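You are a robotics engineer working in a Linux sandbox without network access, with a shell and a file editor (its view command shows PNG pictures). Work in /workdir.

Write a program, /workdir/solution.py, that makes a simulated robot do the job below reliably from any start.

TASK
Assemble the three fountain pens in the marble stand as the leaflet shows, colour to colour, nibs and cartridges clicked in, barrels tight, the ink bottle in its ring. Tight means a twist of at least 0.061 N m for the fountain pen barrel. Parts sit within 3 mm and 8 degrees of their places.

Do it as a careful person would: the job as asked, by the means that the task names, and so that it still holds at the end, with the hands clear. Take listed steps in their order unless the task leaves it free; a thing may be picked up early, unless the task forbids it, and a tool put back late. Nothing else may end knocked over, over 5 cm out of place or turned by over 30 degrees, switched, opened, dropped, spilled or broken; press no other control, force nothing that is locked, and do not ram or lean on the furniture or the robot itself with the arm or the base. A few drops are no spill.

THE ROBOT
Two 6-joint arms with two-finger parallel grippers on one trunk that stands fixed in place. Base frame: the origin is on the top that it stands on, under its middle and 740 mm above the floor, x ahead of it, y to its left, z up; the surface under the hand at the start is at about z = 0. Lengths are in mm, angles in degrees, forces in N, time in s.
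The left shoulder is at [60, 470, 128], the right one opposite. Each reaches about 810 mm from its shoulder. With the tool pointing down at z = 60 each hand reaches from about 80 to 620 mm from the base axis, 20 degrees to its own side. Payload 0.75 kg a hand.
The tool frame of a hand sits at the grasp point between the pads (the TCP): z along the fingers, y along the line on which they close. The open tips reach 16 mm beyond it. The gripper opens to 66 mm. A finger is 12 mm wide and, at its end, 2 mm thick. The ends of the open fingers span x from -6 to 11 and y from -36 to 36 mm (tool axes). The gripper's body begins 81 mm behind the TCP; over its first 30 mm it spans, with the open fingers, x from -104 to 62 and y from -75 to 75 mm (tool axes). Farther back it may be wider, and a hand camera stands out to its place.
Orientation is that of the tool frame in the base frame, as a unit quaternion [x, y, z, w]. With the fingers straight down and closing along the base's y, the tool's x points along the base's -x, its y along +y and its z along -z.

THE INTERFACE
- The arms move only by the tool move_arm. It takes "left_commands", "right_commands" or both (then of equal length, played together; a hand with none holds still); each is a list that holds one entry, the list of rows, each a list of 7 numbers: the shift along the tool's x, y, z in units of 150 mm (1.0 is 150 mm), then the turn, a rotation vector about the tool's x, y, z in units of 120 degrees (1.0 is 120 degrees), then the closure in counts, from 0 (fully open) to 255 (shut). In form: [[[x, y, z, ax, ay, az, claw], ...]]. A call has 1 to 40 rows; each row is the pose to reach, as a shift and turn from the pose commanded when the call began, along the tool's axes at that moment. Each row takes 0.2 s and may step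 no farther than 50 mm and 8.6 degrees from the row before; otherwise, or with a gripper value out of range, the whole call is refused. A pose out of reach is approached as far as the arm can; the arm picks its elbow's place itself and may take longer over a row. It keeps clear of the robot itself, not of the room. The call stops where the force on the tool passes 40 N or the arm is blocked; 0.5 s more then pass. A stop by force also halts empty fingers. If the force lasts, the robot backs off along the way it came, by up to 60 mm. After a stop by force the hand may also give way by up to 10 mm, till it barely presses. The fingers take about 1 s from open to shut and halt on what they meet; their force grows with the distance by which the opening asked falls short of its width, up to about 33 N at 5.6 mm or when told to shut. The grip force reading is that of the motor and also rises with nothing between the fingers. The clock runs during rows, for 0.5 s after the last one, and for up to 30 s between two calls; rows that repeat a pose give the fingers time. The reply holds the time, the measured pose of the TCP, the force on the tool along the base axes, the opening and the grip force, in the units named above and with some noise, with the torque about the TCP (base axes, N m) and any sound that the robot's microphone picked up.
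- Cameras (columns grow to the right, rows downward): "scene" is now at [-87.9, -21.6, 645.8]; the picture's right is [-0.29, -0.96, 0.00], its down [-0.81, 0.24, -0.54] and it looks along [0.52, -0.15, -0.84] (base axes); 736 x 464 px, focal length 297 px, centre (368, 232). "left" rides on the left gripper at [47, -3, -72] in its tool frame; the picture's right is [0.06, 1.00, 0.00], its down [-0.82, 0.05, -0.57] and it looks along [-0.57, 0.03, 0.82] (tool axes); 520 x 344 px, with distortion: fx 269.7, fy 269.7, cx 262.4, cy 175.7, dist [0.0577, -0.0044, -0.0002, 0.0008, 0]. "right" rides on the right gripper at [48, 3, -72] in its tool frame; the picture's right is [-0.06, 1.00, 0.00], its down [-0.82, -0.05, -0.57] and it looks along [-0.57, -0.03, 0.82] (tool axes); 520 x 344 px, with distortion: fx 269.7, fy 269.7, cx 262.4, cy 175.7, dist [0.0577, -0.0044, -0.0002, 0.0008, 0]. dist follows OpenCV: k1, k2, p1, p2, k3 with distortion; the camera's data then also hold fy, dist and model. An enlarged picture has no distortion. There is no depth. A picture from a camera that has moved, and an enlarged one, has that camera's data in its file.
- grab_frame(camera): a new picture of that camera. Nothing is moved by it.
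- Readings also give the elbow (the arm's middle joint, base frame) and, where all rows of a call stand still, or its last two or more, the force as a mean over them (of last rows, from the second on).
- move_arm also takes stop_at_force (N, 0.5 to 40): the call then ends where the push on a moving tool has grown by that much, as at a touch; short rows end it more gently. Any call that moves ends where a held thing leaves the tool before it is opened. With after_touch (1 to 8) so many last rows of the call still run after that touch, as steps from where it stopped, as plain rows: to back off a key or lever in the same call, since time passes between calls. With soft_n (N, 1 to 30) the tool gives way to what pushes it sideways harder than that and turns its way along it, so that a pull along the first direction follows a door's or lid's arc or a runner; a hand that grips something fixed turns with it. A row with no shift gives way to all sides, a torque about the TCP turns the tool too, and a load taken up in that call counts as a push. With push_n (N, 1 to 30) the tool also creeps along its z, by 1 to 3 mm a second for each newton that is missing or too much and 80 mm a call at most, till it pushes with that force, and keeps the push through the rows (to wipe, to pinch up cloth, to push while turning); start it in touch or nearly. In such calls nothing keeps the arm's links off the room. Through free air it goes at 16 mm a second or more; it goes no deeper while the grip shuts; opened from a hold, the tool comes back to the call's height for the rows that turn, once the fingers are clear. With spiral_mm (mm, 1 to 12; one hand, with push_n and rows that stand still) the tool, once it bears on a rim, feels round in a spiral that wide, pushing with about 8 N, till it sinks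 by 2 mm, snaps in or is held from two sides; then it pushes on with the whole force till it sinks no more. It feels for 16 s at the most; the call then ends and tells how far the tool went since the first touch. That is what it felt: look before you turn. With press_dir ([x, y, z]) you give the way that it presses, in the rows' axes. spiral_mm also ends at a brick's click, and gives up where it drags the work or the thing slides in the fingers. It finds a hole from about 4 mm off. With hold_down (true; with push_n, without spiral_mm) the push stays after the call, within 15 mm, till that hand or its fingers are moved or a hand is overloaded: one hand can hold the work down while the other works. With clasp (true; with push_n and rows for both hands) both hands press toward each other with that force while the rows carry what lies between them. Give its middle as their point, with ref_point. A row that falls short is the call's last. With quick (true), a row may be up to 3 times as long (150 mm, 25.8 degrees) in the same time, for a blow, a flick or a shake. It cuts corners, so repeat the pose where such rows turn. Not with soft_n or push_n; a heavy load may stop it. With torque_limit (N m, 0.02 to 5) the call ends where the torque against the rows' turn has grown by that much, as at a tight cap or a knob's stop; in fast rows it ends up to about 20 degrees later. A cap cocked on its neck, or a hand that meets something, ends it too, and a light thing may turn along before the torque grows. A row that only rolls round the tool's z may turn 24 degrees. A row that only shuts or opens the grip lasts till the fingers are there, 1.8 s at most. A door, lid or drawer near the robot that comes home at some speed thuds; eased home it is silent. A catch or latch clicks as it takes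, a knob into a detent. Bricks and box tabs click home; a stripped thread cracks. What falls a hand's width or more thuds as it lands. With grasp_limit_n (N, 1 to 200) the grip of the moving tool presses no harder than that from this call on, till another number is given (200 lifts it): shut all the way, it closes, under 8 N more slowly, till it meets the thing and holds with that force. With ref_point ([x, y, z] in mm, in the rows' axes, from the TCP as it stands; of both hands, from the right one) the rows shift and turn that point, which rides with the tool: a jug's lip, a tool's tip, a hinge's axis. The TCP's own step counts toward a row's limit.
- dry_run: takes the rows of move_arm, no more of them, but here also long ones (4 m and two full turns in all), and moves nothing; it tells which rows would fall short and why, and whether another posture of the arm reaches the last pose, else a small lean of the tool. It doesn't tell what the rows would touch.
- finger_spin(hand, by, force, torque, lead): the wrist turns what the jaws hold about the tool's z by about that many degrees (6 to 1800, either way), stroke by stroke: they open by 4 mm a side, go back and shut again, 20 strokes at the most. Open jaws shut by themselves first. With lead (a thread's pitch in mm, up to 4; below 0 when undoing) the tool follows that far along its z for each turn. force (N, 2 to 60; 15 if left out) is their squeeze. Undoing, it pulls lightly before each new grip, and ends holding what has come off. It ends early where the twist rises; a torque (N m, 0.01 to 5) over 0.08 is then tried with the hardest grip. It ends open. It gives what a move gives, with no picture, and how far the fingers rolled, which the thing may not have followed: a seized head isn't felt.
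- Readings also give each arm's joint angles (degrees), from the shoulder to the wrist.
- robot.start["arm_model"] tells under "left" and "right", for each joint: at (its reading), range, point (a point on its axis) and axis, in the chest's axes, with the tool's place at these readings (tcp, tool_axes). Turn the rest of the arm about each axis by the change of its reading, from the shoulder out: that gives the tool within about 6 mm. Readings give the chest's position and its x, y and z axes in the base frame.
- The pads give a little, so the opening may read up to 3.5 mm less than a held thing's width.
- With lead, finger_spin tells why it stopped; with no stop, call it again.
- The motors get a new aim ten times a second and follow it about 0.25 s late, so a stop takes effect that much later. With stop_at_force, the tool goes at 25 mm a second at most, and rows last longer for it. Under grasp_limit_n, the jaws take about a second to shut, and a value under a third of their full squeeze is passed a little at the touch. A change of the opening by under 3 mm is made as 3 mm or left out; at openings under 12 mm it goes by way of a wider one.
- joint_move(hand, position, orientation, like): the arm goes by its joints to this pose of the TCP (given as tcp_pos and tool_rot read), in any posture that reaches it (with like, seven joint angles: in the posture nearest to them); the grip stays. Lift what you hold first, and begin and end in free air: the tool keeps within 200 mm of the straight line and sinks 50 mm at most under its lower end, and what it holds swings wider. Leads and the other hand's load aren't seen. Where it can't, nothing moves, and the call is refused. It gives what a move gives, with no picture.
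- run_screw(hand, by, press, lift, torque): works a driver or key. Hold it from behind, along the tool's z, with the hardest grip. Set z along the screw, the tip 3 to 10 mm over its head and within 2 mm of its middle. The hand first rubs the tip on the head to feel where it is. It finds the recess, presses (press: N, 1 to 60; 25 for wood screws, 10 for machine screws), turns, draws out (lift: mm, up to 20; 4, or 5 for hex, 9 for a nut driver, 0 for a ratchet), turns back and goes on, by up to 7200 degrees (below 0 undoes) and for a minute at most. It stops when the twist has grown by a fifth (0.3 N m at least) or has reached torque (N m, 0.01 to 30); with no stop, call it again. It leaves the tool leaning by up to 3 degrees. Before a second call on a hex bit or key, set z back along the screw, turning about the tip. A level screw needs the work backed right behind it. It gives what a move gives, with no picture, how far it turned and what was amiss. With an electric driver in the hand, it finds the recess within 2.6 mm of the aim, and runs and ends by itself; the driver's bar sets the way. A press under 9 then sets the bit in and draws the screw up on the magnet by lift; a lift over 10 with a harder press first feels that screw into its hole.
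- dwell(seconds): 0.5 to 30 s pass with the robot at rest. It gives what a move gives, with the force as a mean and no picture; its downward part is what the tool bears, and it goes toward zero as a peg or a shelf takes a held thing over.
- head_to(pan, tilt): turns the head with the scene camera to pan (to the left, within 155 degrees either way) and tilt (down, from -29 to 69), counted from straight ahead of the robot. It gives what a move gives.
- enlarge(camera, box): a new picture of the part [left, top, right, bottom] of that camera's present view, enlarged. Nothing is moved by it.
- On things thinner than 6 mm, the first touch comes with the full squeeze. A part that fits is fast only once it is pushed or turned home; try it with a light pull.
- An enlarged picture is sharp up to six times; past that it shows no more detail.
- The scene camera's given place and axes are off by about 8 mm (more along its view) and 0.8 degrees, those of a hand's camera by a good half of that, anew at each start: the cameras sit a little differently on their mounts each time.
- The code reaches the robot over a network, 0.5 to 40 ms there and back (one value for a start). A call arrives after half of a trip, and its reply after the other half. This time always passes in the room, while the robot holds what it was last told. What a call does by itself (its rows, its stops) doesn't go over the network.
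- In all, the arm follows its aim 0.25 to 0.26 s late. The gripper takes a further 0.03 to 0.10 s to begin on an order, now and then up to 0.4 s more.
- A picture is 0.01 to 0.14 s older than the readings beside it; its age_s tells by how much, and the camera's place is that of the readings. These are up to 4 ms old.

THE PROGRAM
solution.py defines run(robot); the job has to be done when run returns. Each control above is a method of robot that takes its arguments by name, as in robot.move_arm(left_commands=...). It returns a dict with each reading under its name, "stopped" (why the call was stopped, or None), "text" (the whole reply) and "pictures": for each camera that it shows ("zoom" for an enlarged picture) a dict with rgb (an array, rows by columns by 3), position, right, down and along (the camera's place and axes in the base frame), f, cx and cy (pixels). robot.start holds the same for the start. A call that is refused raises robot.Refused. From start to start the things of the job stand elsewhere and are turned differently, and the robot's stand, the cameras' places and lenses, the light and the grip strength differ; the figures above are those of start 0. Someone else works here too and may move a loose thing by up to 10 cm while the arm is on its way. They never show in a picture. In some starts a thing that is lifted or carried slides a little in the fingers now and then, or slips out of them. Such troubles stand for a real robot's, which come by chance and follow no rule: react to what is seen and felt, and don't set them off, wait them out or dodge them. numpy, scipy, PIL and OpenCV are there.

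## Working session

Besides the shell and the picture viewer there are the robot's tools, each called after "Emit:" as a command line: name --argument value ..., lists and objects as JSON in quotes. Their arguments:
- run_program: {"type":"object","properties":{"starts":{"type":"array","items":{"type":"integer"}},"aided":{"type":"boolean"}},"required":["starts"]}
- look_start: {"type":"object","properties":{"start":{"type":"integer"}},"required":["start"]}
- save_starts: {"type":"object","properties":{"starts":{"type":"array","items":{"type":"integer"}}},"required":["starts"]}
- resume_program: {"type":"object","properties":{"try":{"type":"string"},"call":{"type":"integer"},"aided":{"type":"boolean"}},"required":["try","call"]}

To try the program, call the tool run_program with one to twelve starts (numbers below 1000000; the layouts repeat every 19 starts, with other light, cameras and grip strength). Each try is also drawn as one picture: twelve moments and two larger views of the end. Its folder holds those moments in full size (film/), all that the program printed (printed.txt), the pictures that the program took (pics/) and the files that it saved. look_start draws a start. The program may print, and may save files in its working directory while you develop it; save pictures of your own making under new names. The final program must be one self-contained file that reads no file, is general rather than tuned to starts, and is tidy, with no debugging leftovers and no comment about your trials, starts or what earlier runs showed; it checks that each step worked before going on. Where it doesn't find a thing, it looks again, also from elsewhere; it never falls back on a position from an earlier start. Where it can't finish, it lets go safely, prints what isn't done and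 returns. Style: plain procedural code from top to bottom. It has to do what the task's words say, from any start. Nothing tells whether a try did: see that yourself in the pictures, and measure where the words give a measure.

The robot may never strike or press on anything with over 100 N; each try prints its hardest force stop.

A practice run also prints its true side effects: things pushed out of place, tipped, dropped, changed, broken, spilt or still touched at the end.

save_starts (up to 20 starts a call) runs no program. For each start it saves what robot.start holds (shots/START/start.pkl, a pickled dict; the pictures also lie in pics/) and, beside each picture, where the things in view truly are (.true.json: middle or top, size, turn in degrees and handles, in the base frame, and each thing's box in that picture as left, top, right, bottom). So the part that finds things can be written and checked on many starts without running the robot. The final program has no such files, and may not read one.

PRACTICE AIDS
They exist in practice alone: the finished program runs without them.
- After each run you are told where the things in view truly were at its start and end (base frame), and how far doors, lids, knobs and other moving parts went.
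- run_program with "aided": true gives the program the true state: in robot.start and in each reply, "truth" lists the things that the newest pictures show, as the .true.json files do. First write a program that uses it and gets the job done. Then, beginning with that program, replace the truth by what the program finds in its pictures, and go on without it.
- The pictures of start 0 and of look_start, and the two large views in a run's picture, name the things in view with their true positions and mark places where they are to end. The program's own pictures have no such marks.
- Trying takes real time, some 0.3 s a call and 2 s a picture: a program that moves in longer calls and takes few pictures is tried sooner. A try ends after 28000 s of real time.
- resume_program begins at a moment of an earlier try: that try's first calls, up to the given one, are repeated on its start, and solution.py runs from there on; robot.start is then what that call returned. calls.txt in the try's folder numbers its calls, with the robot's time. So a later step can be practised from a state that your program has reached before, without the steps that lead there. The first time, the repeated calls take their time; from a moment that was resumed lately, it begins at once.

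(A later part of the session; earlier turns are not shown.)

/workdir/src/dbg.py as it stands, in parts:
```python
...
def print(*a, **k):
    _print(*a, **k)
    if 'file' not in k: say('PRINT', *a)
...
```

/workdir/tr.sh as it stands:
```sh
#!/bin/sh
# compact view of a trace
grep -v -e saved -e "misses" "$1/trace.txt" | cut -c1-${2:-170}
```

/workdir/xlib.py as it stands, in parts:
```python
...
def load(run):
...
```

```bash
cd /workdir && cat src/j_work.py src/k_job.py src/dbg.py
```

```text
# ---------------------------------------------------------------- taking a part

def go_and_see(cell, arm, part, grasp):
    """Goes to where the hand sees a part from 50 mm short of the grasp, and measures it."""
    set_jaws(cell, arm, part['width'] + 36)
    travel(cell, arm, grasp @ shift(z=-50))
    before = part['pose']
    look(cell, arm, part, (8, 8, 3, 2, 2, 30 if part['kind'] == 'cap' else 1))
    if part['on'] and part['on']['kind'] == 'holder':
        after, part['pose'] = part['pose'], before
        put_thing(cell, part['on'], shift(*(after - before)[:2, 3]) @ part['on']['pose'])
        part['pose'] = after


def close_in(cell, arm, part, grasp_of):
    """Brings the open fingers around a part, with a close look on the way."""
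    set_jaws(cell, arm, part['width'] + 18)
    travel(cell, arm, grasp_of() @ shift(z=-42))
    move(cell, arm, grasp_of() @ shift(z=-24), 8)
    look(cell, arm, part, (1.5, 1.5, 1.5, 1.5, 1.5, 3 if part['kind'] == 'cap' else 0.5))
    move(cell, arm, grasp_of() @ shift(z=-15), 5)
    if creep(cell, arm, grasp_of(), 15 * grasp_of()[:3, 2]) > 4:
        raise Setback('something is in the way of the fingers')


def shut_on(cell, arm, part, force):
    if not part['width'] - 3.5 < set_jaws(cell, arm, 0, grasp_limit_n=force) < part['width'] + 2:
        raise Setback('the fingers did not close on it')


def fetch(cell, part):
    """Takes a part and lifts it clear."""
    plan = choose_grasp(cell, part, [seat_of(cell, part)])[1]
    if plan is None:
        raise Setback('no hand can take it to its place')
    arm, around, tilt, _ = plan
    make_ready(cell, arm)
    go_and_see(cell, arm, part, grasp_pose(part, around, tilt))
    plan = choose_grasp(cell, part, [seat_of(cell, part)], [arm])[1]
    if plan is None:
        raise Setback(f"the {arm['name']} hand cannot take it to its place")
    _, around, tilt, _ = plan
    close_in(cell, arm, part, lambda: grasp_pose(part, around, tilt))
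    part['grip'] = inv(grasp_pose(part, around, tilt)) @ part['pose']
    off = apply(inv(tool_pose(cell, arm)), grasp_pose(part, around, tilt)[:3, 3])
    part['grip'], arm['load'] = shift(off[0], 0, off[2]) @ part['grip'], part
    shut_on(cell, arm, part, 200)
    move(cell, arm, shift(z=part['sunk'] + 12) @ tool_pose(cell, arm), 5)
    part.update(on=None, sunk=0)


# ---------------------------------------------------------------- putting a part in

def side_view(cell, arm, target, hover):
    """A pose beside the hovering one from which the load hides the least of the target."""
    part, solids = arm['load'], obstacles(cell)
    balls = hand_balls(opening(cell, arm), part)
    frame = {'f': HAND_F, 'centre': HAND_CENTRE, 'rgb': np.empty((344, 520, 0))}
    mouth = apply(hover @ part['grip'], (0, 0, 0))

    def worth(pose):
        if reserve(arm, pose) < 2 or clearance(arm, [pose], balls, solids).min() < 5:
            return -1
        seen = inv(pose @ arm['mount']) @ target['pose']
        marks = in_picture(frame, outline(above(target['shape'], target['sunk']), seen, in_the_way(cell, arm, pose, target)), seen, False)
        near = norm(apply(target['pose'], marks['point']) - mouth, axis=1) < 45
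        return marks['weight'] @ (0.2 + near) / (1 + norm(pose[:3, 3] - hover[:3, 3]) / 150)

    offsets = [shift(z=4)] + [turn(z=yaw) @ shift(radius, 0, 4) @ turn(z=-yaw) for radius in (16, 26) for yaw in range(0, 360, 45)]
    return max((offset @ hover for offset in offsets), key=worth)


def height_over(cell, arm, seat):
    return (inv(seat) @ tool_pose(cell, arm) @ arm['load']['grip'])[2, 3]


def lower(cell, arm, seat):
    """Lowers the load onto its seat from 13 mm over the entry, as far as it goes with a light push. Gives how high it stays."""
    part = arm['load']
    creep(cell, arm, seat @ shift(z=-3) @ inv(part['grip']), -(part['entry'] + 16) * seat[:3, 2], part['grip'][:3, 3])
    return height_over(cell, arm, seat)


def push(cell, arm, seat, force):
    """Pushes the load straight toward its seat."""
    grip = arm['load']['grip']
    press(cell, arm, seat @ shift(z=height_over(cell, arm, seat)) @ inv(grip), grip[:3, 3], -force * seat[:3, 2])


def click_in(cell, arm, seat):
    """Pushes harder and harder until the load is heard to snap in."""
    before = cell['snaps']
    for force in (8, 12, 16, 20, 25):
        push(cell, arm, seat, force)
        if cell['snaps'] > before:
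            return True
    return False


def let_go(cell, arm):
    """Takes off the push, opens the fingers and draws them back."""
    part = arm['load']
    relax(cell, arm)
    part['pose'], part['grip'], arm['load'] = tool_pose(cell, arm) @ part['grip'], None, None
    set_jaws(cell, arm, part['width'] + 14)
    move(cell, arm, tool_pose(cell, arm) @ shift(z=-35), 7)


def put_in(cell, arm):
    """Carries the load to its seat and puts it in."""
    part = arm['load']
    target = cell['stand'] if part['kind'] in ('cap', 'bottle') else cell['pens'][part['colour']]
    put_thing(cell, target, upright(target['pose'], target['rest'], target['length']))
    cost, yaw = best_turn(arm, part, part['grip'], seat_of(cell, part), obstacles(cell))
    if cost == np.inf:
        raise Setback('the hand cannot reach its place')

    def seat():
        return seat_of(cell, part) @ turn(z=yaw)

    def hover(height):
        return seat() @ shift(z=part['entry'] + height) @ inv(part['grip'])

    view = side_view(cell, arm, target, hover(12))
    travel(cell, arm, view)
    look(cell, arm, target, (4, 4, 2, 1, 1, 2))
    look_at_load(cell, arm, (2, 0.5, 2, 1.5, 4, 2))
    move(cell, arm, hover(13), 5)
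    snaps = cell['snaps']
    height = lower(cell, arm, seat())
    if height > (7 if part['kind'] in ('nib', 'cartridge', 'barrel') else 3.5):
        relax(cell, arm)
        raise Setback(f'it stuck {height:.0f} mm above its seat')
    if part['kind'] in ('nib', 'cartridge') and cell['snaps'] == snaps and not click_in(cell, arm, seat()):
        relax(cell, arm)
        raise Setback('it did not click in')
    let_go(cell, arm)
    part.update(on=target, rest=part['seat'][0], sunk=part['seat'][1])
    if part['kind'] == 'cap':
        cell['pens'][part['colour']] = part
    if part['kind'] in ('nib', 'cartridge'):
        rise = part['seat'][0] - target['rest']
        target.update(shape=joined([target['shape'], placed(part['shape'], shift(z=rise))]), length=rise + part['length'])
        cell['things'] = [thing for thing in cell['things'] if thing is not part]


# ---------------------------------------------------------------- screwing a barrel on

def turning_pose(barrel, angle, tilt):
    """Where the tool holds a barrel that it has turned clockwise by an angle."""
    return barrel['pose'] @ turn(z=-angle) @ shift(z=barrel['hold']) @ turn(y=180 + tilt) @ shift(z=-10)


def choose_stroke(cell, barrel):
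    """The hand, tilt and angles of a long stroke round the barrel, as nearly from above as the arms reach."""
    balls, solids, best = hand_balls(barrel['width'] + 12), obstacles(cell, barrel), (0, None)
    for tilt, arm in product((0, -8, -16, -28), cell['arms']):
        poses = [turning_pose(barrel, angle, tilt) for angle in range(0, 360, 5)]
        free = [min(reserve(arm, pose), reserve(arm, pose @ shift(z=-50)) + 6) > 10 for pose in poses] & (clearance(arm, poses, balls, solids).min(1) > 4)
        for first in range(72):
            count = np.r_[np.roll(free, -first)[:61], False].argmin()
            worth = count * (1 + tilt / 50) * (1.3 if arm is cell['arm'] else 1)
            if count > 10 and worth > best[0]:
                best = worth, (arm, tilt, 5 * np.arange(first, first + count))
    return best[1]


def twist(cell, arm, path):
    """Turns the hand along a path, and gives the torque that it then holds about its own axis."""
    follow(cell, arm, path)
    play(cell, arm, [arm['aim']] * 8)
    return -tool_pose(cell, arm)[:3, 2] @ cell['now'][arm['name'] + '_torque']


def tighten(cell, barrel):
    """Turns a barrel, stroke by stroke, until the fingers slip on it with a torque well over the one asked."""
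    put_thing(cell, barrel, upright(barrel['pose'], barrel['pose'][2, 3], barrel['length'] / 2))
    plan = choose_stroke(cell, barrel)
    if plan is None:
        raise Setback('no hand can turn it')
    arm, tilt, angles = plan
    make_ready(cell, arm)
    go_and_see(cell, arm, barrel, turning_pose(barrel, angles[0], tilt))
    close_in(cell, arm, barrel, lambda: turning_pose(barrel, angles[0], tilt))
    torques, span = [], angles[-1] - angles[0]
    for turned in range(0, 1900, span):
        path = [shift(z=-min(3, (turned + angle - angles[0]) / 360)) @ turning_pose(barrel, angle, tilt) for angle in angles]
        shut_on(cell, arm, barrel, 20)
        torques.append(twist(cell, arm, path))
        set_jaws(cell, arm, barrel['width'] + 12)
        if torques[-1] - min(torques) > 0.085:
            break
        follow(cell, arm, path[::-1])
        move(cell, arm, path[0])
    move(cell, arm, tool_pose(cell, arm) @ shift(z=-40), 7)
    if torques[-1] - min(torques) <= 0.085:
        raise Setback('it did not come tight')


# ---------------------------------------------------------------- the job

def new_cell(robot):
    start = robot.start
    parts = [new_thing(kind, colour) for kind in ('cap', 'nib', 'cartridge', 'barrel') for colour in COLOURS] + [new_thing('bottle', BLACK)]
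    stand, leaflet = new_thing('stand', shape=stand_shape()), new_thing('leaflet')
    return {'robot': robot, 'now': start, 'arms': [new_arm(name, start) for name in ('left', 'right')], 'arm': None,
            'stand': stand, 'leaflet': leaflet, 'parts': parts, 'things': [stand, leaflet, *parts], 'pens': {}, 'missing': None,
            'cast': {camera: colour_cast(shot) for camera, shot in start['pictures'].items()}, 'snaps': 0}


def back_off(cell, arm):
    """Gets the hand, and its load, away from whatever it was working on."""
    if arm['load'] and not holds(cell, arm):
        cell['missing'], arm['load']['grip'], arm['load'] = arm['load'], None, None
    relax(cell, arm)
    tool = tool_pose(cell, arm)
    if arm['load']:
        move(cell, arm, shift(z=np.clip(145 - (tool @ arm['load']['grip'])[2, 3], 0, 60)) @ tool, 7)
    else:
        set_jaws(cell, arm, max(opening(cell, arm), 30))
        move(cell, arm, tool @ shift(z=-45 * (tool[2, 3] < 220)), 7)


def find_again(cell, thing):
    picture = table_picture(cell)
    pickle.dump((picture, thing), open('again_%d.pkl' % DBG['n'], 'wb'))
    find_stand(cell, picture)
    if thing['kind'] != 'stand' and not (thing['kind'] == 'cap' and thing['colour'] in cell['pens']):
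        found = sightings(picture, thing, [(shift(z=thing['home'][0]), thing['home'][1])], obstacles(cell, thing, thing['on']))
        say([(round(s, 2), p[:3, 3]) for s, p, _ in found])
        if found:
            thing['pose'] = found[0][1]


def assemble(cell, part):
    placed = False
    for attempt in range(5):
        try:
            if attempt:
                back_off(cell, cell['arm'])
            if cell['missing']:
                find_again(cell, cell['missing'])
                cell['missing'] = None
            if not placed:
                if part['grip'] is None:
                    fetch(cell, part)
                put_in(cell, cell['arm'])
                placed = True
            if part['kind'] == 'barrel':
                tighten(cell, part)
            return True
        except Setback as setback:
            print(f'{name_of(part)}: {setback}')
    return False


def run(robot):
    cell = new_cell(robot)
    survey(cell, table_picture(cell))
    for part in cell['parts']:
        if not assemble(cell, part):
            print('not done', name_of(part))
            break
    for arm in cell['arms']:
        park(cell, arm)


# ---- development aids
import pickle, time, os, traceback
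np.set_printoptions(precision=1, suppress=True, linewidth=220)
DBG = {'n': 0, 'log': [], 'm': 0, 'truth': None, 'cell': None, 'pics': [], 'last': None, 'out': open('trace.txt', 'w'), 't0': time.time()}
def say(*a): print('[%d]' % DBG['n'], *a, file=DBG['out'], flush=True)
_fit = fit
def fit(views, expected, spread, start, stages=STAGES):
    r = _fit(views, expected, spread, start, stages); r['view'] = views[-1]; return r
def draw(r, name):
    picture, shape, blockers = r['view']
    im = np.clip(picture['rgb'], 0, 255).astype(np.uint8).copy()
    m = in_picture(picture, outline(shape, r['pose'], blockers), r['pose'], False)
    if len(m['point']):
        m = find_edges(picture, m, 2, True); miss = misfit(picture, m, r['pose'])[0]
        for p, ok in zip(m['pixel'], (np.abs(miss) < 1) & (m['clear'] > .3)):
            cv2.circle(im, (int(p[0] * 8), int(p[1] * 8)), 5, (0, 255, 0) if ok else (255, 0, 255), -1, cv2.LINE_AA, 3)
    for c, w in (((255, 255, 255), 3), ((0, 0, 0), 1)): cv2.putText(im, '%s c%d m%.2f L%d' % (name, DBG['n'], r['match'], r['length']), (4, 16), 0, .5, c, w)
    cv2.imwrite('fit_%s.jpg' % name, im[:, :, ::-1])
class Spy:
    def __init__(s, robot): s.r = robot; s.start = robot.start; s.Refused = robot.Refused; DBG['truth'] = robot.start.get('truth')
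    def __getattr__(s, name):
        def call(**k):
            c = DBG['cell']; aims = {a['name']: a['aim'] for a in c['arms']}
            r = getattr(s.r, name)(**k); DBG['n'] += 1
            if 'truth' in r: DBG['truth'] = r['truth']
            DBG['log'].append(dict(name=name, args=k, aims=aims, r={a: b for a, b in r.items() if a not in ('pictures', 'truth')}))
            if r.get('stopped'): say('   STOP: %s' % r['stopped'])
            for l in r['text'].split('\n'):
                if l.startswith('heard'): say('   ', l)
            return r
        return call
def true_of(thing, pose):
    T = DBG['truth']
    if not T: return ''
    T = T['things'] if isinstance(T, dict) else T
    c = [t for t in T if {'cap': 'pen cap'}.get(thing['kind'], thing['kind']) in t['name']]
    if not c: return ''
    mid = apply(pose, (0, 0, PARTS.get(thing['kind'], {'length': 48})['length'] / 2))
    t = min(c, key=lambda t: norm(np.array(t['centre']) - mid)); return 'est-true %s tilt %s' % (mid - t['centre'], t['tilt'])
def save(tag):
    pickle.dump({k: v for k, v in DBG['cell'].items() if k not in ('robot', 'now')}, open('cell_%s.pkl' % tag, 'wb')); say('saved', tag)
_prepare = prepare
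def prepare(shot, cast):
    DBG['pics'].append((shot, cast)); return _prepare(shot, cast)
_measure = measure
def measure(cell, arm, shape, expected, spread, blockers):
    DBG['pics'] = []; r = _measure(cell, arm, shape, expected, spread, blockers); DBG['m'] += 1; DBG['last'] = r
    if 'view' in r:
        draw(r, '%03d' % DBG['m']); t = DBG['thing']
        pickle.dump(dict(kind=t['kind'], colour=t['colour'], length=t['length'], sunk=t['sunk'], held=t is arm['load'], shots=DBG['pics'], expected=expected, spread=spread, blockers=blockers.astype(np.float32), result=r['pose'], match=r['match'], camera=tool_pose(cell, arm) @ arm['mount'], mount=arm['mount'], truth=DBG['truth']), open('m_%03d.pkl' % DBG['m'], 'wb'))
    return r
_look = look
def look(cell, arm, thing, doubt, *a, **k):
    DBG['thing'] = thing; p = thing['pose']; h = (0, 0, thing['length'])
    try: return _look(cell, arm, thing, doubt, *a, **k)
    finally: say('  look #%d %s m%.2f moved %s lean %s yaw %.1f' % (DBG['m'], name_of(thing), DBG['last']['match'], apply(thing['pose'], h) - apply(p, h), np.degrees(thing['pose'][:2, 2]), to_twist(inv(p) @ thing['pose'])[5]), true_of(thing, thing['pose']))
_look_at_load = look_at_load
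def look_at_load(cell, arm, *a, **k):
    t = DBG['thing'] = arm['load']; g = t['grip']
    try: return _look_at_load(cell, arm, *a, **k)
    finally: say('  load #%d m%.2f tip moved %s turn %s' % (DBG['m'], DBG['last']['match'], (t['grip'] - g)[:3, 3], to_twist(t['grip'] @ inv(g))[3:]), true_of(t, tool_pose(cell, arm) @ t['grip']))
def state(cell, arm):
    r = cell['now']; h = arm['name']; return 'F %s w %.1f g %.0f' % (np.array(r[h + '_force']), r[h + '_width'], r[h + '_grasp_force'])
def traced(name, after=None, before=None):
    f = globals()[name]
    def g(*a, **k):
        if before: say(name, before(*a, **k))
        r = f(*a, **k)
        if after: say('  ' + name, after(r, *a, **k))
        return r
    globals()[name] = g
def at_seat(cell, arm, seat): return '%s %s' % (to_twist(inv(seat) @ tool_pose(cell, arm) @ arm['load']['grip']), state(cell, arm))
traced('assemble', before=lambda cell, part, *a: (save(name_of(part).replace(' ', '_')), '=== %s  t=%.0f real %.0f' % (name_of(part), cell['now']['clock'], time.time() - DBG['t0']))[1])
traced('choose_grasp', lambda r, *a: '%.1f' % r[0] + (' %s around %d tilt %d' % (r[1][0]['name'], r[1][1], r[1][2]) if r[1] else ''))
traced('calibrate', lambda r, cell, arm: '%s error %s mount %s' % (arm['name'], arm['error'], to_twist(inv(arm['stated_mount']) @ arm['mount'])))
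_lack = lack
def lack(*a):
    r = _lack(*a); DBG.setdefault('lacks', []).append(r); return r
def lacks():
    L = DBG.pop('lacks', []); return ' '.join('%.1f,%.1f,%.0f' % tuple(v) for v in L[:-1])
traced('creep', lambda r, *a: 'left %.1f: %s' % (r, lacks()))
traced('shut_on', lambda r, cell, arm, *a: state(cell, arm))
traced('lower', lambda r, cell, arm, seat, *a: at_seat(cell, arm, seat))
traced('push', lambda r, cell, arm, seat, force: '%d N ' % force + at_seat(cell, arm, seat))
traced('choose_stroke', lambda r, *a: r and (r[0]['name'], r[1], r[2][-1] - r[2][0]))
traced('twist', lambda r, cell, arm, path: '%.3f lead %.2f z %.1f %s' % (r, joints(arm, arm['aim'])[5] - joints(arm, read_pose(cell['now'], arm))[5], tool_pose(cell, arm)[2, 3], state(cell, arm)))
_ls = least_squares
def least_squares(*a, **k):
    r = _ls(*a, **k); say('    misses', np.abs(r.fun[10:]).reshape(-1, 6).max(1)); return r
_new_cell = new_cell
def new_cell(robot):
    DBG['cell'] = _new_cell(robot); return DBG['cell']
_print = print
def print(*a, **k):
    _print(*a, **k)
    if 'file' not in k: say('PRINT', *a)
_run = run
def run(robot):
    try: _run(Spy(robot))
    except Exception: print(traceback.format_exc()[-400:]); say(traceback.format_exc())
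    finally: pickle.dump(DBG['log'], open('log.pkl', 'wb')); save('end'); say('end real %.0f' % (time.time() - DBG['t0']))
```

```bash
cd /workdir && ./tr.sh runs/023_start14 200 | sed -n '/=== red barrel/,$p'
```

```text
[388] assemble === red barrel  t=612 real 247
[388]   choose_grasp 0.0 right around 75 tilt 0
[392]   look #45 red barrel m0.96 moved [ 1.5 -0.9  0.9] lean [-0.1 -0.5] yaw 0.1 est-true [ 5.4 -7.4  0.4] tilt 0
[392]   choose_grasp 0.0 right around 60 tilt 0
[396]   look #46 red barrel m0.93 moved [-0.2  0.4 -0.6] lean [-0.2 -0.4] yaw 0.1 est-true [ 5.2 -7.1 -0.2] tilt 0
[402]   creep left 0.4: 0.3,-0.8,-1 -0.2,0.1,-0 -0.5,-0.1,0 -0.3,0.2,1 0.1,0.2,-0
[403]   shut_on F [-0.2 -2.3  1.2] w 14.2 g 33
[406]   look #47 red cap m0.84 moved [ 0.7 -1.8  0.3] lean [-0.2 -0.5] yaw 0.4 est-true [ 6.1 -7.4  0.3] tilt 0
[407]   load #48 m0.87 tip moved [-1.3  0.6 -0.1] turn [-0.6 -0.3  0. ] est-true [ 5.6 -7.4  2.2] tilt 1
[425]   creep left 6.1: -0.4,0.2,-1 -0.1,-0.4,-1 -0.9,0.5,1 -0.4,0.2,-1 0.9,-0.4,-1 1.1,-0.0,2 0.1,-0.2,-1 -0.1,0.2,1 -0.1,-0.7,-1 -0.1,0.9,1 -0.0,0.4,-1 -0.2,-0.8,-1 0.1,0.2,1 -0.1,0.3,-0 0.2,-0.3,-0
[425]   lower [ 1.4  2.6  3.1  1.1 -0.7  0. ] F [ 1.5  7.3 16.1] w 14.2 g 34
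[428]   choose_stroke ('right', 0, np.int64(300))
[431]   look #49 red barrel m0.80 moved [1.6 0.4 1.1] lean [ 0.4 -0. ] yaw 0.1 est-true [ 6.2 -5.6  1.4] tilt 0
[435]   look #50 red barrel m0.83 moved [ 0.4  0.2 -0.6] lean [ 0.4 -0. ] yaw 0.0 est-true [ 6.7 -5.4  0.8] tilt 0
[441]   creep left -1.7: -0.3,0.4,-1 -0.3,-0.3,-0 -0.4,0.4,1 1.6,-1.5,1 0.6,0.1,2
[442]   shut_on F [ 1.9 14.   2.9] w 14.5 g 19
[445]   twist 0.042 lead 0.39 z 159.3 F [-1.8 -7.3  0.3] w 14.5 g 19
[450]   shut_on F [ 0.6 -3.2  0.9] w 14.5 g 17
[453]   twist 0.027 lead 0.46 z 158.4 F [0.2 2.5 5.4] w 14.5 g 17
[458]   shut_on F [0.2 0.  0. ] w 14.5 g 17
[461]   twist 0.041 lead 0.40 z 160.7 F [-0.1  1.9 -2.3] w 14.5 g 19
[466]   shut_on F [-0.4  2.1  0.6] w 14.5 g 18
[469]   twist 0.088 lead 0.52 z 158.9 F [ 1.7 11.4  1.9] w 14.2 g 19
[474]   shut_on F [ 0.  -5.4 -0.6] w 14.5 g 19
[475]    STOP: stopped in row 16 (right hand): the held thing left the tool; the commanded pose is now the measured one
[475] PRINT red barrel: the right arm stopped: stopped in row 16 (right hand): the held thing left the tool; the commanded pose is now the measured one
[478]   choose_stroke ('right', 0, np.int64(300))
[481]   look #51 red barrel m0.78 moved [ 0.1 -0.  -2. ] lean [-0.  -1.1] yaw 0.0 est-true [ 7.7 -4.7  1.8] tilt 0
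[485]   look #52 red barrel m0.71 moved [ 0.1 -0.1 -0.8] lean [ 0.1 -0.6] yaw 0.0 est-true [ 7.8 -5.1  1. ] tilt 0
[487]   creep left 20.2: 0.8,-1.2,-8
[487] PRINT red barrel: something is in the way of the fingers
[490]   choose_stroke ('right', 0, np.int64(300))
[493]   look #53 red barrel m0.82 moved [-0.1 -0.4  0.3] lean [ 0.1 -0.6] yaw 0.1 est-true [ 7.6 -5.1  1.3] tilt 0
[497]   look #54 red barrel m0.74 moved [ 0.1  0.2 -0.2] lean [ 0.1 -0.9] yaw 0.1 est-true [ 7.7 -4.7  1.1] tilt 0
[499]   creep left 19.4: 0.2,-1.0,-7
[499] PRINT red barrel: something is in the way of the fingers
[502]   choose_stroke ('right', 0, np.int64(300))
[505]   look #55 red barrel m0.84 moved [-0.3 -1.1  0.1] lean [0.3 0. ] yaw 0.0 est-true [ 7.3 -5.8  1.1] tilt 0
[509]   look #56 red barrel m0.83 moved [ 0.3  0.2 -0.3] lean [0.4 0. ] yaw 0.0 est-true [ 7.5 -5.5  0.9] tilt 0
[511]   creep left 19.9: 1.5,-1.1,-8
[511] PRINT red barrel: something is in the way of the fingers
[514]   choose_stroke ('right', 0, np.int64(300))
[517]   look #57 red barrel m0.85 moved [-0.1 -0.3  0.2] lean [ 0.4 -0. ] yaw 0.0 est-true [ 7.1 -5.8  1.1] tilt 0
[521]   look #58 red barrel m0.92 moved [ 0.2  0.5 -0.6] lean [0.6 0.5] yaw 0.0 est-true [ 7.2 -5.5  0.5] tilt 0
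[523]   creep left 20.5: 1.2,-1.4,-8
[523] PRINT red barrel: something is in the way of the fingers
[523] PRINT not done red barrel
[526] end real 356
```

```bash
cd /workdir && ./tr.sh runs/023_start9 230 | sed -n '/=== red barrel/,$p'
```

```text
[410] assemble === red barrel  t=661 real 266
[410]   choose_grasp 1.1 right around 90 tilt -15
[414]   look #47 red barrel m0.95 moved [ 1.2 -0.5  2.3] lean [-0.3 -1.4] yaw 0.0 est-true [ 2.7 -7.1  1.8] tilt 0
[414]   choose_grasp 1.1 right around 75 tilt -15
[418]   look #48 red barrel m0.90 moved [-0.1 -0.1 -1.4] lean [-0.7 -1.6] yaw 0.1 est-true [ 2.8 -7.1  0.4] tilt 0
[424]   creep left -1.2: 0.2,-0.2,0 0.0,0.1,-1 -0.0,-0.1,-0 -0.6,1.2,-1 0.2,-1.1,1
[425]   shut_on F [-0.1 -0.8  2.3] w 14.6 g 32
[428]   look #49 red cap m0.74 moved [0.6 1.7 0.9] lean [-0.1 -0.4] yaw 0.2 est-true [ 3.7 -5.   0.9] tilt 0
[429]   load #50 m0.93 tip moved [ 0.8 -1.1 -0.5] turn [ 1.2  0.6 -0.6] est-true [ 2.6 -8.   0.4] tilt 2
[445]   creep left 13.3: 0.9,0.9,2 -0.2,-0.1,1 -0.5,0.5,-3 -0.9,0.5,-1 0.3,-1.2,1 0.9,0.1,-1 0.6,1.6,0 -1.2,-1.8,-2 -0.1,-0.1,-0 0.5,0.8,2 -0.1,-0.5,1 -0.1,0.3,-0 -1.3,-1.3,-1 -1.4,-1.1,-4 -1.7,-1.8,-7
[445]   lower [ 1.3  2.2 10.3  1.4 -0.6 -0.3] F [ 6.5  8.6 15.4] w 14.6 g 33
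[446] PRINT red barrel: it stuck 10 mm above its seat
[450]   look #51 red cap m0.79 moved [-0.3 -0.8  1.4] lean [ 0.1 -0.1] yaw 0.2 est-true [ 3.2 -6.2  1.4] tilt 0
[451]   load #52 m0.95 tip moved [ 2.1  0.3 -0.7] turn [-0.3  2.5  0. ] est-true [ 2.8 -7.5  0.1] tilt 3
[467]   creep left 12.5: -0.8,1.3,4 0.2,-0.1,-1 1.4,-0.2,-1 1.2,0.9,-2 -0.8,-0.8,-2 -0.4,-0.5,-0 -0.6,-0.2,2 -1.0,1.0,-1 -0.2,1.5,1 -0.2,-1.4,-1 0.7,-0.5,-0 1.3,0.4,0 -0.6,-0.3,-1 -1.5,-1.0,-4 -2.2,-1.2,-6
[467]   lower [ 1.3  2.1  9.5  1.  -0.1 -0. ] F [ 6.9  9.4 13.6] w 14.6 g 33
[468] PRINT red barrel: it stuck 10 mm above its seat
[472]   look #53 red cap m0.82 moved [-0.3 -0.2  1.3] lean [ 0.1 -0.2] yaw -0.1 est-true [ 2.8 -6.3  1.3] tilt 0
[473]   load #54 m0.91 tip moved [ 1.8  0.1 -0.6] turn [-0.   2.3  0.1] est-true [ 2.9 -7.3 -0. ] tilt 3
[481]   creep left 38.2: -1.0,0.9,-1 -0.3,-0.4,-1 1.1,-0.1,4 1.6,0.4,-2 -0.0,-0.4,-1 -0.6,0.2,-3 -2.4,-2.1,-6
[481]   lower [ 1.1  3.  35.2  1.  -0.  -0.1] F [ 3.6  6.8 10.5] w 14.6 g 33
[482] PRINT red barrel: it stuck 35 mm above its seat
[486]   look #55 red cap m0.71 moved [-0.2 -0.7  2.1] lean [0.8 0.3] yaw 0.3 est-true [ 1.6 -7.6  2.1] tilt 0
[487]   load #56 m0.96 tip moved [-0.2  0.   0.1] turn [-0.1 -0.2 -0.1] est-true [ 2.9 -6.5 -0.7] tilt 1
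[503]   creep left 12.0: 0.2,1.0,0 -0.2,0.4,-1 0.2,-0.4,4 -0.2,-0.6,-2 0.9,-0.0,-0 0.2,1.1,0 -0.9,0.1,-2 -0.1,-0.0,1 0.8,-0.1,0 -0.8,-1.5,-1 0.6,-0.1,1 0.5,-0.2,-1 -1.2,1.3,-0 -1.3,-0.3,-3 -2.4,-1.6,-6
[503]   lower [ 0.6  2.8  9.   1.2  0.3 -0.3] F [ 5.6  8.7 12.4] w 14.6 g 34
[504] PRINT red barrel: it stuck 9 mm above its seat
[508]   look #57 red cap m0.75 moved [-0.2 -0.9  1.9] lean [ 0.1 -1. ] yaw -0.7 est-true [ 2.3 -6.8  1.9] tilt 0
[509]   load #58 m0.95 tip moved [-0.   0.1  0. ] turn [-0.1 -0.   0. ] est-true [ 2.8 -6.7  0.1] tilt 1
[518]   creep left 37.8: -0.3,0.4,-3 -0.2,0.2,4 0.2,-0.8,-1 0.7,-0.8,-1 0.6,1.6,-0 -0.7,-0.3,-3 -2.7,-3.3,-5 -0.4,0.5,-9
[518]   lower [ 0.5  0.  34.8  1.5  0.3 -0.3] F [ 8.  13.   9.6] w 14.6 g 33
[519] PRINT red barrel: it stuck 35 mm above its seat
[519] PRINT not done red barrel
[521] end real 338
```

```bash
cd /workdir && ./tr.sh runs/023_start0 200 | sed -n '/=== red barrel/,$p' | grep -v creep; echo; ./tr.sh runs/023_start1 200 | sed -n '/=== red barrel/,$p' | grep -e twist -e === -e PRINT -e lower -e stroke
```

```text
[391] assemble === red barrel  t=634 real 260
[391]   choose_grasp 1.0 right around 300 tilt -15
[396]   look #45 red barrel m0.93 moved [1.1 1.3 0.8] lean [-0.3  0.9] yaw -0.0 est-true [-10.5   4.6   0.3] tilt 0
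[396]   choose_grasp 1.0 right around 300 tilt -15
[400]   look #46 red barrel m0.90 moved [ 0.4  0.3 -0.2] lean [-0.7  1.6] yaw -0.2 est-true [-9.8  4.5  0.2] tilt 0
[407]   shut_on F [0.2 4.3 4.8] w 14.2 g 33
[410]   look #47 red cap m0.67 moved [-0.4  0.2  0.2] lean [-0.   0.3] yaw -0.2 est-true [-8.6  2.7  0.2] tilt 0
[411]   load #48 m0.97 tip moved [1.4 0.1 0.6] turn [-0.1  0.9 -0.2] est-true [-8.6  3.8 -0.3] tilt 2
[429]   lower [ 2.1  1.2  1.9  0.8 -0.6  0.2] F [ 3.7  7.3 15.9] w 14.2 g 33
[432]   choose_stroke ('right', 0, np.int64(300))
[436]   look #49 red barrel m0.92 moved [-0.3 -0.1  2.1] lean [0.8 0. ] yaw 0.1 est-true [-7.8  2.4  1.1] tilt 0
[440]   look #50 red barrel m0.96 moved [ 0.2 -0.2 -0.9] lean [1.  0.2] yaw -0.1 est-true [-7.7  2.1  0.2] tilt 0
[447]   shut_on F [-2.4 -4.   0.2] w 14.5 g 19
[450]   twist -0.006 lead 0.41 z 159.4 F [-4.  -5.5  0.5] w 14.5 g 19
[455]   shut_on F [-2.9 -5.5  0.1] w 14.5 g 17
[458]   twist 0.057 lead 0.11 z 158.7 F [2.1 1.3 2. ] w 14.5 g 18
[463]   shut_on F [-7.7 -9.  -0.4] w 14.5 g 18
[466]   twist 0.020 lead 0.12 z 157.7 F [-0.4  0.8  0.9] w 14.5 g 18
[471]   shut_on F [2.6 3.7 0. ] w 14.5 g 18
[474]   twist 0.121 lead 0.49 z 160.4 F [-1.5 -1.7 -5.5] w 14.0 g 19
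[476] assemble === blue barrel  t=844 real 348
[476]   choose_grasp 1.8 right around 195 tilt -15
[481]   look #51 blue barrel m0.98 moved [ 3.5 -0.5  0.1] lean [ 1.5 -0. ] yaw -0.1 est-true [-8.4  2.8 -0.3] tilt 0
[481]   choose_grasp 1.2 right around 195 tilt -15
[485]   look #52 blue barrel m0.98 moved [-0.1  0.1 -0.6] lean [ 1.8 -0. ] yaw 0.0 est-true [-8.7  2.9 -1. ] tilt 0
[492]   shut_on F [ 0.9 -0.1  5.6] w 14.5 g 34
[495]   look #53 blue cap m0.79 moved [-0.5 -1.3  1. ] lean [-0.9 -1.2] yaw 0.1 est-true [-7.7  3.5  1. ] tilt 0
[496]   load #54 m0.96 tip moved [1.2 0.8 0. ] turn [-0.9  0.5  0.2] est-true [-8.7  2.   0.1] tilt 2
[514]   lower [-3.5 -0.7  1.4 -0.1  1.  -0. ] F [ 1.3  2.9 11.5] w 14.5 g 33
[517]   choose_stroke ('right', 0, np.int64(300))
[520]   look #55 blue barrel m0.91 moved [ 0.2 -1.8  1.5] lean [0.8 0.1] yaw -0.1 est-true [-7.9  2.7  0.8] tilt 0
[524]   look #56 blue barrel m0.94 moved [0.4 0.4 0.2] lean [1.  0.2] yaw 0.0 est-true [-7.6  3.   1. ] tilt 0
[531]   shut_on F [-1.3 -2.6  2.9] w 14.5 g 18
[534]   twist 0.009 lead 0.16 z 161.2 F [ 0.5  2.7 -0.3] w 14.5 g 18
[539]   shut_on F [-0.9 -1.7 -0.5] w 14.0 g 18
[542]   twist 0.057 lead -0.09 z 159.8 F [2.4 5.  5.5] w 14.0 g 19
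[547]   shut_on F [2.4 3.4 0.5] w 14.2 g 19
[550]   twist 0.029 lead 0.31 z 159.0 F [3.3 6.2 0.6] w 14.0 g 19
[555]   shut_on F [5.8 9.4 1.7] w 14.0 g 17
[558]   twist 0.130 lead 0.56 z 159.9 F [2.8 4.8 1.1] w 14.0 g 18
[560] assemble === yellow barrel  t=1048 real 423
[560]   choose_grasp 0.0 right around 45 tilt 0
[564]   look #57 yellow barrel m0.92 moved [-2.  -0.7  1.4] lean [-0.5 -0.7] yaw -0.0 est-true [-8.8  2.4  0.9] tilt 0
[564]   choose_grasp 0.4 right around 60 tilt 0
[568]   look #58 yellow barrel m0.96 moved [ 0.1 -0.4 -0.8] lean [-0.5 -1. ] yaw -0.0 est-true [-8.8  2.2  0.1] tilt 0
[575]   shut_on F [0.7 1.6 6.8] w 14.2 g 34
[578]   look #59 yellow cap m0.83 moved [-0.6  0.4  1.5] lean [0.1 0.4] yaw 0.1 est-true [-8.5  3.1  1.5] tilt 0
[579]   load #60 m0.81 tip moved [-0.2 -0.6 -0.5] turn [ 0.6  0.1 -0.1] est-true [-8.6  3.8  0.2] tilt 1
[597]   lower [-2.8 -0.   1.7  0.   1.  -0. ] F [ 1.3  5.1 14.5] w 14.5 g 33
[600]   choose_stroke ('right', 0, np.int64(300))
[604]   look #61 yellow barrel m0.87 moved [ 0.3 -1.4  1.5] lean [0.7 0. ] yaw 0.0 est-true [-7.7  3.   1.5] tilt 0
[608]   look #62 yellow barrel m0.82 moved [ 0.1  0.1 -0.6] lean [ 0.6 -0. ] yaw -0.1 est-true [-7.6  3.1  0.9] tilt 0
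[615]   shut_on F [-0.4  1.1  3.8] w 14.5 g 19
[618]   twist 0.039 lead -0.09 z 159.8 F [1.4 5.3 1.8] w 14.5 g 20
[623]   shut_on F [ 4.7 10.2 -1.1] w 14.0 g 18
[626]   twist 0.007 lead 0.22 z 160.8 F [2.2 7.8 2.2] w 14.0 g 18
[631]   shut_on F [ 2.8  8.8 -0.1] w 14.0 g 18
[634]   twist 0.019 lead 0.10 z 160.2 F [2.2 6.  1.5] w 14.0 g 18
[639]   shut_on F [ 4.3  9.7 -0.6] w 14.0 g 18
[642]   twist 0.121 lead 0.59 z 160.4 F [-0.3 -1.6 -2.7] w 14.0 g 18
[644] assemble === bottle  t=1254 real 510
[644]   choose_grasp 2.2 right around 60 tilt -30
[649]   look #63 bottle m0.60 moved [ 2.7 -0.9 -0.9] lean [-0.6 -1.3] yaw -0.1 est-true [-9.7  0.8 -1.4] tilt 0
[649]   choose_grasp 2.2 right around 60 tilt -30
[653]   look #64 bottle m0.68 moved [-0.1 -0.1 -0.4] lean [-0.9 -1.6] yaw 0.0 est-true [-9.6  0.9 -1.7] tilt 0
[660]   shut_on F [-3.3 -1.5  2.2] w 25.5 g 33
[664]   look #65 stand m0.92 moved [ 0.2 -0.5 -1.4] lean [-0.3 -0.2] yaw 0.1 est-true [-7.4  2.8 -1.4] tilt 0
[665]   load #66 m0.62 tip moved [ 0.4 -0.1  1. ] turn [ 0.1  1.6 -0.1] est-true [-7.8  4.2  0.6] tilt 1
[674]   lower [-0.7  0.5  1.1  0.2  0.   0.6] F [-2.7  1.9 15.1] w 25.5 g 33
[679] end real 546

[394] assemble === red barrel  t=618 real 251
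[431]   lower [ 1.7 -2.4  1.1 -1.  -0.7  0.1] F [0.8 2.5 6.7] w 14.6 g 28
[434]   choose_stroke ('left', 0, np.int64(300))
[453]   twist 0.100 lead 0.26 z 160.0 F [ 3.9 -6.   5.2] w 14.6 g 16
[461]   twist -0.031 lead 0.29 z 159.3 F [-1.1  2.3  0.8] w 14.6 g 16
[469]   twist 0.050 lead 0.28 z 159.3 F [ 2.2 -5.8  5. ] w 14.3 g 15
[477]   twist 0.152 lead 0.67 z 160.8 F [ 4.  -6.1 -1. ] w 14.3 g 15
[479] assemble === blue barrel  t=818 real 327
[519]   lower [ 3.2 -1.2 10.7  0.  -1.5  0.2] F [-1.  -3.1  7.1] w 14.3 g 28
[520] PRINT blue barrel: it stuck 11 mm above its seat
[543]   lower [ 1.7 -1.4  2.9 -0.1 -0.8 -0.1] F [1.5 4.7 9.8] w 14.3 g 28
[546]   choose_stroke ('right', -8, np.int64(175))
[563]   twist 0.062 lead 0.45 z 162.8 F [ -6.  -13.7  -0.6] w 14.0 g 19
[571]   twist 0.050 lead 0.42 z 161.5 F [ -6.1 -14.7   0.1] w 14.0 g 16
[579]   twist 0.008 lead 0.19 z 158.9 F [-2.7 -6.  -1.2] w 14.6 g 17
[587]   twist 0.043 lead 0.32 z 160.1 F [ -5.5 -13.6   0.3] w 14.0 g 15
[595]   twist 0.065 lead 0.02 z 158.5 F [ -7.3 -14.5   0.4] w 14.3 g 16
[603]   twist 0.074 lead 0.05 z 158.3 F [ -5.1 -11.8  -0.6] w 14.3 g 16
[611]   twist 0.140 lead 1.03 z 158.1 F [ -7.  -14.6  -1.1] w 14.3 g 16
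[613] assemble === yellow barrel  t=1112 real 435
[650]   lower [ 0.9 -0.1  2.9  0.  -0.7 -0.1] F [ 6.5 12.   7.8] w 14.3 g 28
[653]   choose_stroke ('right', 0, np.int64(300))
[671]   twist -0.000 lead 0.10 z 161.1 F [0.7 1.4 2.9] w 14.3 g 16
[679]   twist 0.029 lead 0.47 z 161.5 F [3.4 6.9 1.2] w 14.3 g 16
[687]   twist 0.011 lead 0.45 z 161.4 F [3.9 8.1 3. ] w 14.0 g 16
[695]   twist 0.110 lead 0.72 z 161.1 F [ 0.4  0.8 -3.3] w 14.0 g 15
[697] assemble === bottle  t=1305 real 519
[726]   lower [ 0.2  0.7  0.4  0.2 -0.3 -0.4] F [-1.7 -2.2  9.6] w 25.7 g 28
```

```bash
cd /workdir && ls runs/023_start14 | grep -v -e '^m_' -e '^fit_' ; ls runs/023_start14/film; sed -n 470,490p runs/023_start14/calls.txt | cut -c1-250; python3 -c "
import pickle
L=pickle.load(open('runs/023_start14/log.pkl','rb'))
for i in (473,474,475,476,484,485,486):
    print(i+1, L[i]['name'], str(L[i]['args'])[:300]); print(L[i]['r']['text'][:900]); print()
"
```

```text
calls.txt
cell_blue_cap.pkl
cell_blue_cartridge.pkl
cell_blue_nib.pkl
cell_end.pkl
cell_red_barrel.pkl
cell_red_cap.pkl
cell_red_cartridge.pkl
cell_red_nib.pkl
cell_yellow_cap.pkl
cell_yellow_cartridge.pkl
cell_yellow_nib.pkl
film
film.png
log.pkl
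pics
printed.txt
solution.py
trace.txt
00_0s.png
01_51s.png
02_76s.png
03_113s.png
04_159s.png
05_220s.png
06_276s.png
07_383s.png
08_531s.png
09_695s.png
10_776s.png
11_896s.png
470 800.5 s move_arm
471 808.1 s move_arm
472 814.0 s move_arm
473 814.8 s move_arm
474 816.1 s move_arm
475 820.1 s move_arm
476 821.1 s move_arm
477 822.2 s move_arm
478 824.3 s move_arm
479 825.8 s move_arm
480 829.5 s move_arm
481 829.6 s enlarge
482 831.1 s move_arm
483 832.6 s move_arm
484 834.0 s move_arm
485 834.0 s enlarge
486 836.4 s move_arm
487 838.3 s move_arm
488 839.2 s move_arm
489 840.0 s move_arm
490 842.1 s move_arm
474 move_arm {'right_commands': [[[4.7369515717340015e-17, 9.473903143468003e-17, 0.0, 1.4478374144326506e-18, -9.668587955366138e-19, 1.6043616592574365e-18, 255]]], 'grasp_limit_n': 20}
clock: 816.1
left_tcp_pos: [227.1, 472.4, 330.6]
left_tool_rot: [0.009, 1.0, -0.017, -0.008]
left_force: [-0.1, 0.7, 0.7]
left_mean force: [-0.14, -0.08, -0.16]
left_torque: [-0.01, 0.01, 0.02]
left_width: 29.0
left_grasp_force: 0.0
left_joint angles: [-3.1, -31.6, 0.0, 98.9, 2.1, 113.7, -3.3]
left_elbow: [-46.2, 464.0, 415.0]
right_tcp_pos: [119.3, -33.5, 157.6]
right_tool_rot: [0.869, 0.494, 0.008, 0.019]
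right_force: [0.0, -5.4, -0.6]
right_mean force: [0.11, -2.09, 1.07]
right_torque: [0.3, -0.04, 0.01]
right_width: 14.5
right_grasp_force: 19.1
right_joint angles: [83.2, 17.5, 0.0, 79.9, -2.0, 83.7, -155.8]
right_elbow: [77.9, -324.0, 395.9]
right joints allow a turn about the tool's z of: [330.0, -20.0]
chest position: [-0.0, 0.0, 128.0]
chest axes: [[1.0, 0.0, 0.0], [0.0, 1.0, 0.0], [0.0, 0.0, 1.0]]
head pan, tilt: [0.0, 66.0]

475 move_arm {'right_commands': [[[0.000273611829591592, 0.002454782927863448, 0.007016710890657123, -0.00034643425340836396, 0.00016218252475507712, 0.0003350305068680988, 255], [0.0010428892791207053, 0.0016451824723845714, 0.00997845002926359, 0.000933158406448571, 0.00019894747988175672, 0.001435697801723739
clock: 820.1
left_tcp_pos: [227.1, 472.4, 330.6]
left_tool_rot: [0.009, 1.0, -0.017, -0.008]
left_force: [-0.2, -0.6, -0.3]
left_torque: [-0.02, 0.02, -0.04]
left_width: 29.0
left_grasp_force: 0.0
left_joint angles: [-3.1, -31.6, 0.0, 98.9, 2.1, 113.7, -3.3]
left_elbow: [-46.2, 464.0, 415.0]
right_tcp_pos: [125.0, -33.3, 158.5]
right_tool_rot: [0.996, -0.086, 0.019, 0.008]
right_force: [0.1, -6.6, -2.5]
right_torque: [0.29, -0.02, -0.02]
right_width: 0.0
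right_grasp_force: 26.0
right_joint angles: [82.5, 17.4, 0.0, 79.9, -2.2, 83.4, -87.5]
right_elbow: [78.9, -325.2, 395.9]
right joints allow a turn about the tool's z of: [260.0, -80.0]
chest position: [-0.0, 0.0, 128.0]
chest axes: [[1.0, 0.0, 0.0], [0.0, 1.0, 0.0], [0.0, 0.0, 1.0]]
head pan, tilt: [0.0, 66.0]
stopped in row 16 (right hand): the held thing left the tool; the commanded pose is now the measured one

476 move_arm {'right_commands': [[[0.0011194782779148226, -0.00429049867575813, -0.03362563966425739, 0.006180724435157115, -0.0002631783400117712, 0.0003394911569025268, 255], [0.002238956555830024, -0.008580997351516354, -0.06725127932851478, 0.012361448870314228, -0.0005263566800235381, 0.0006789823138050607,
clock: 821.1
left_tcp_pos: [227.1, 472.4, 330.6]
left_tool_rot: [0.009, 1.0, -0.017, -0.008]
left_force: [-0.5, 0.1, 0.3]
left_torque: [-0.01, 0.02, 0.01]
left_width: 29.0
left_grasp_force: 0.0
left_joint angles: [-3.1, -31.6, 0.0, 98.9, 2.1, 113.7, -3.3]
left_elbow: [-46.2, 464.0, 415.0]
right_tcp_pos: [126.2, -33.4, 159.0]
right_tool_rot: [0.996, -0.084, 0.02, 0.007]
right_force: [0.4, 3.0, -5.6]
right_torque: [0.16, 0.08, 0.03]
right_width: 0.0
right_grasp_force: 26.0
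right_joint angles: [82.4, 17.4, 0.0, 79.9, -2.3, 83.4, -87.7]
right_elbow: [79.1, -325.0, 397.0]
right joints allow a turn about the tool's z of: [260.0, -80.0]
chest position: [-0.0, 0.0, 128.0]
chest axes: [[1.0, 0.0, 0.0], [0.0, 1.0, 0.0], [0.0, 0.0, 1.0]]
head pan, tilt: [0.0, 66.0]

477 move_arm {'right_commands': [[[-1.8947806286936006e-16, 2.960594732333751e-17, 1.8947806286936006e-16, -4.769613781139718e-19, -2.3011478101499763e-18, 9.081153845143577e-18, 139]]]}
clock: 822.2
left_tcp_pos: [227.1, 472.4, 330.6]
left_tool_rot: [0.009, 1.0, -0.017, -0.008]
left_force: [-0.1, -0.1, 0.5]
left_mean force: [-0.36, -0.34, -0.06]
left_torque: [-0.02, -0.03, 0.01]
left_width: 29.0
left_grasp_force: 0.1
left_joint angles: [-3.1, -31.6, 0.0, 98.9, 2.1, 113.7, -3.3]
left_elbow: [-46.2, 464.0, 415.0]
right_tcp_pos: [125.8, -32.9, 159.7]
right_tool_rot: [0.996, -0.085, 0.019, 0.006]
right_force: [-0.2, 1.3, -5.4]
right_mean force: [0.88, 1.97, -5.07]
right_torque: [0.14, -0.1, 0.02]
right_width: 29.9
right_grasp_force: 0.1
right_joint angles: [82.4, 17.4, 0.0, 79.8, -2.2, 83.5, -87.7]
right_elbow: [79.1, -325.0, 397.0]
right joints allow a turn about the tool's z of: [260.0, -80.0]
chest position: [-0.0, 0.0, 128.0]
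chest axes: [[1.0, 0.0, 0.0], [0.0, 1.0, 0.0], [0.0, 0.0, 1.0]]
head pan, tilt: [0.0, 66.0]

485 enlarge {'camera': 'right', 'box': [179.82735579149153, 60.52829373321927, 367.93850217812997, 184.97105211207239]}
2.78 times; it has an f, cx and cy of its own

486 move_arm {'right_commands': [[[0.004856697861625653, -0.0032071168102708234, -0.010814216474040753, 0.000961108474439672, 0.0021108138386868014, -0.0018607628633313465, 126], [0.0017502498087966956, -0.001029574018539942, 0.021929625915361538, -0.00029247526165949577, -0.0010096440937564547, -0.0008484625951
clock: 836.4
left_tcp_pos: [227.1, 472.4, 330.6]
left_tool_rot: [0.009, 1.0, -0.017, -0.008]
left_force: [-0.4, 0.4, 0.2]
left_torque: [0.0, 0.0, 0.02]
left_width: 29.0
left_grasp_force: 0.1
left_joint angles: [-3.1, -31.6, 0.0, 98.9, 2.1, 113.7, -3.3]
left_elbow: [-46.2, 464.0, 415.0]
right_tcp_pos: [119.0, -32.2, 179.9]
right_tool_rot: [0.869, 0.495, 0.019, 0.005]
right_force: [-0.3, 2.4, 5.2]
right_torque: [-0.24, 0.0, -0.01]
right_width: 33.1
right_grasp_force: 0.0
right_joint angles: [83.3, 15.9, 0.0, 78.1, -2.2, 85.2, -155.9]
right_elbow: [76.0, -331.0, 399.9]
right joints allow a turn about the tool's z of: [330.0, -20.0]
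chest position: [-0.0, 0.0, 128.0]
chest axes: [[1.0, 0.0, 0.0], [0.0, 1.0, 0.0], [0.0, 0.0, 1.0]]
head pan, tilt: [0.0, 66.0]

487 move_arm {'right_commands': [[[0.00310076000609115, -0.0028788730400224455, -0.02243101912964884, 0.002191791053590829, 0.004150881730386557, -0.0010882545641645429, 126], [0.0019020600267860269, -0.0022943507553185327, -0.010734693221244053, 0.0014350435219309726, 0.0025148521547696664, -0.00082732923175256
clock: 838.3
left_tcp_pos: [227.1, 472.4, 330.6]
left_tool_rot: [0.009, 1.0, -0.017, -0.008]
left_force: [0.7, -0.1, 0.6]
left_torque: [0.02, 0.03, -0.01]
left_width: 29.0
left_grasp_force: 0.0
left_joint angles: [-3.1, -31.6, 0.0, 98.9, 2.1, 113.7, -3.3]
left_elbow: [-46.2, 464.0, 415.0]
right_tcp_pos: [118.5, -32.1, 177.5]
right_tool_rot: [0.869, 0.495, 0.019, 0.005]
right_force: [0.2, 2.0, 4.2]
right_torque: [-0.25, -0.01, 0.01]
right_width: 33.1
right_grasp_force: 0.1
right_joint angles: [83.3, 15.9, 0.0, 78.5, -2.2, 84.7, -155.9]
right_elbow: [76.0, -331.0, 399.9]
right joints allow a turn about the tool's z of: [330.0, -20.0]
chest position: [-0.0, 0.0, 128.0]
chest axes: [[1.0, 0.0, 0.0], [0.0, 1.0, 0.0], [0.0, 0.0, 1.0]]
head pan, tilt: [0.0, 66.0]
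```

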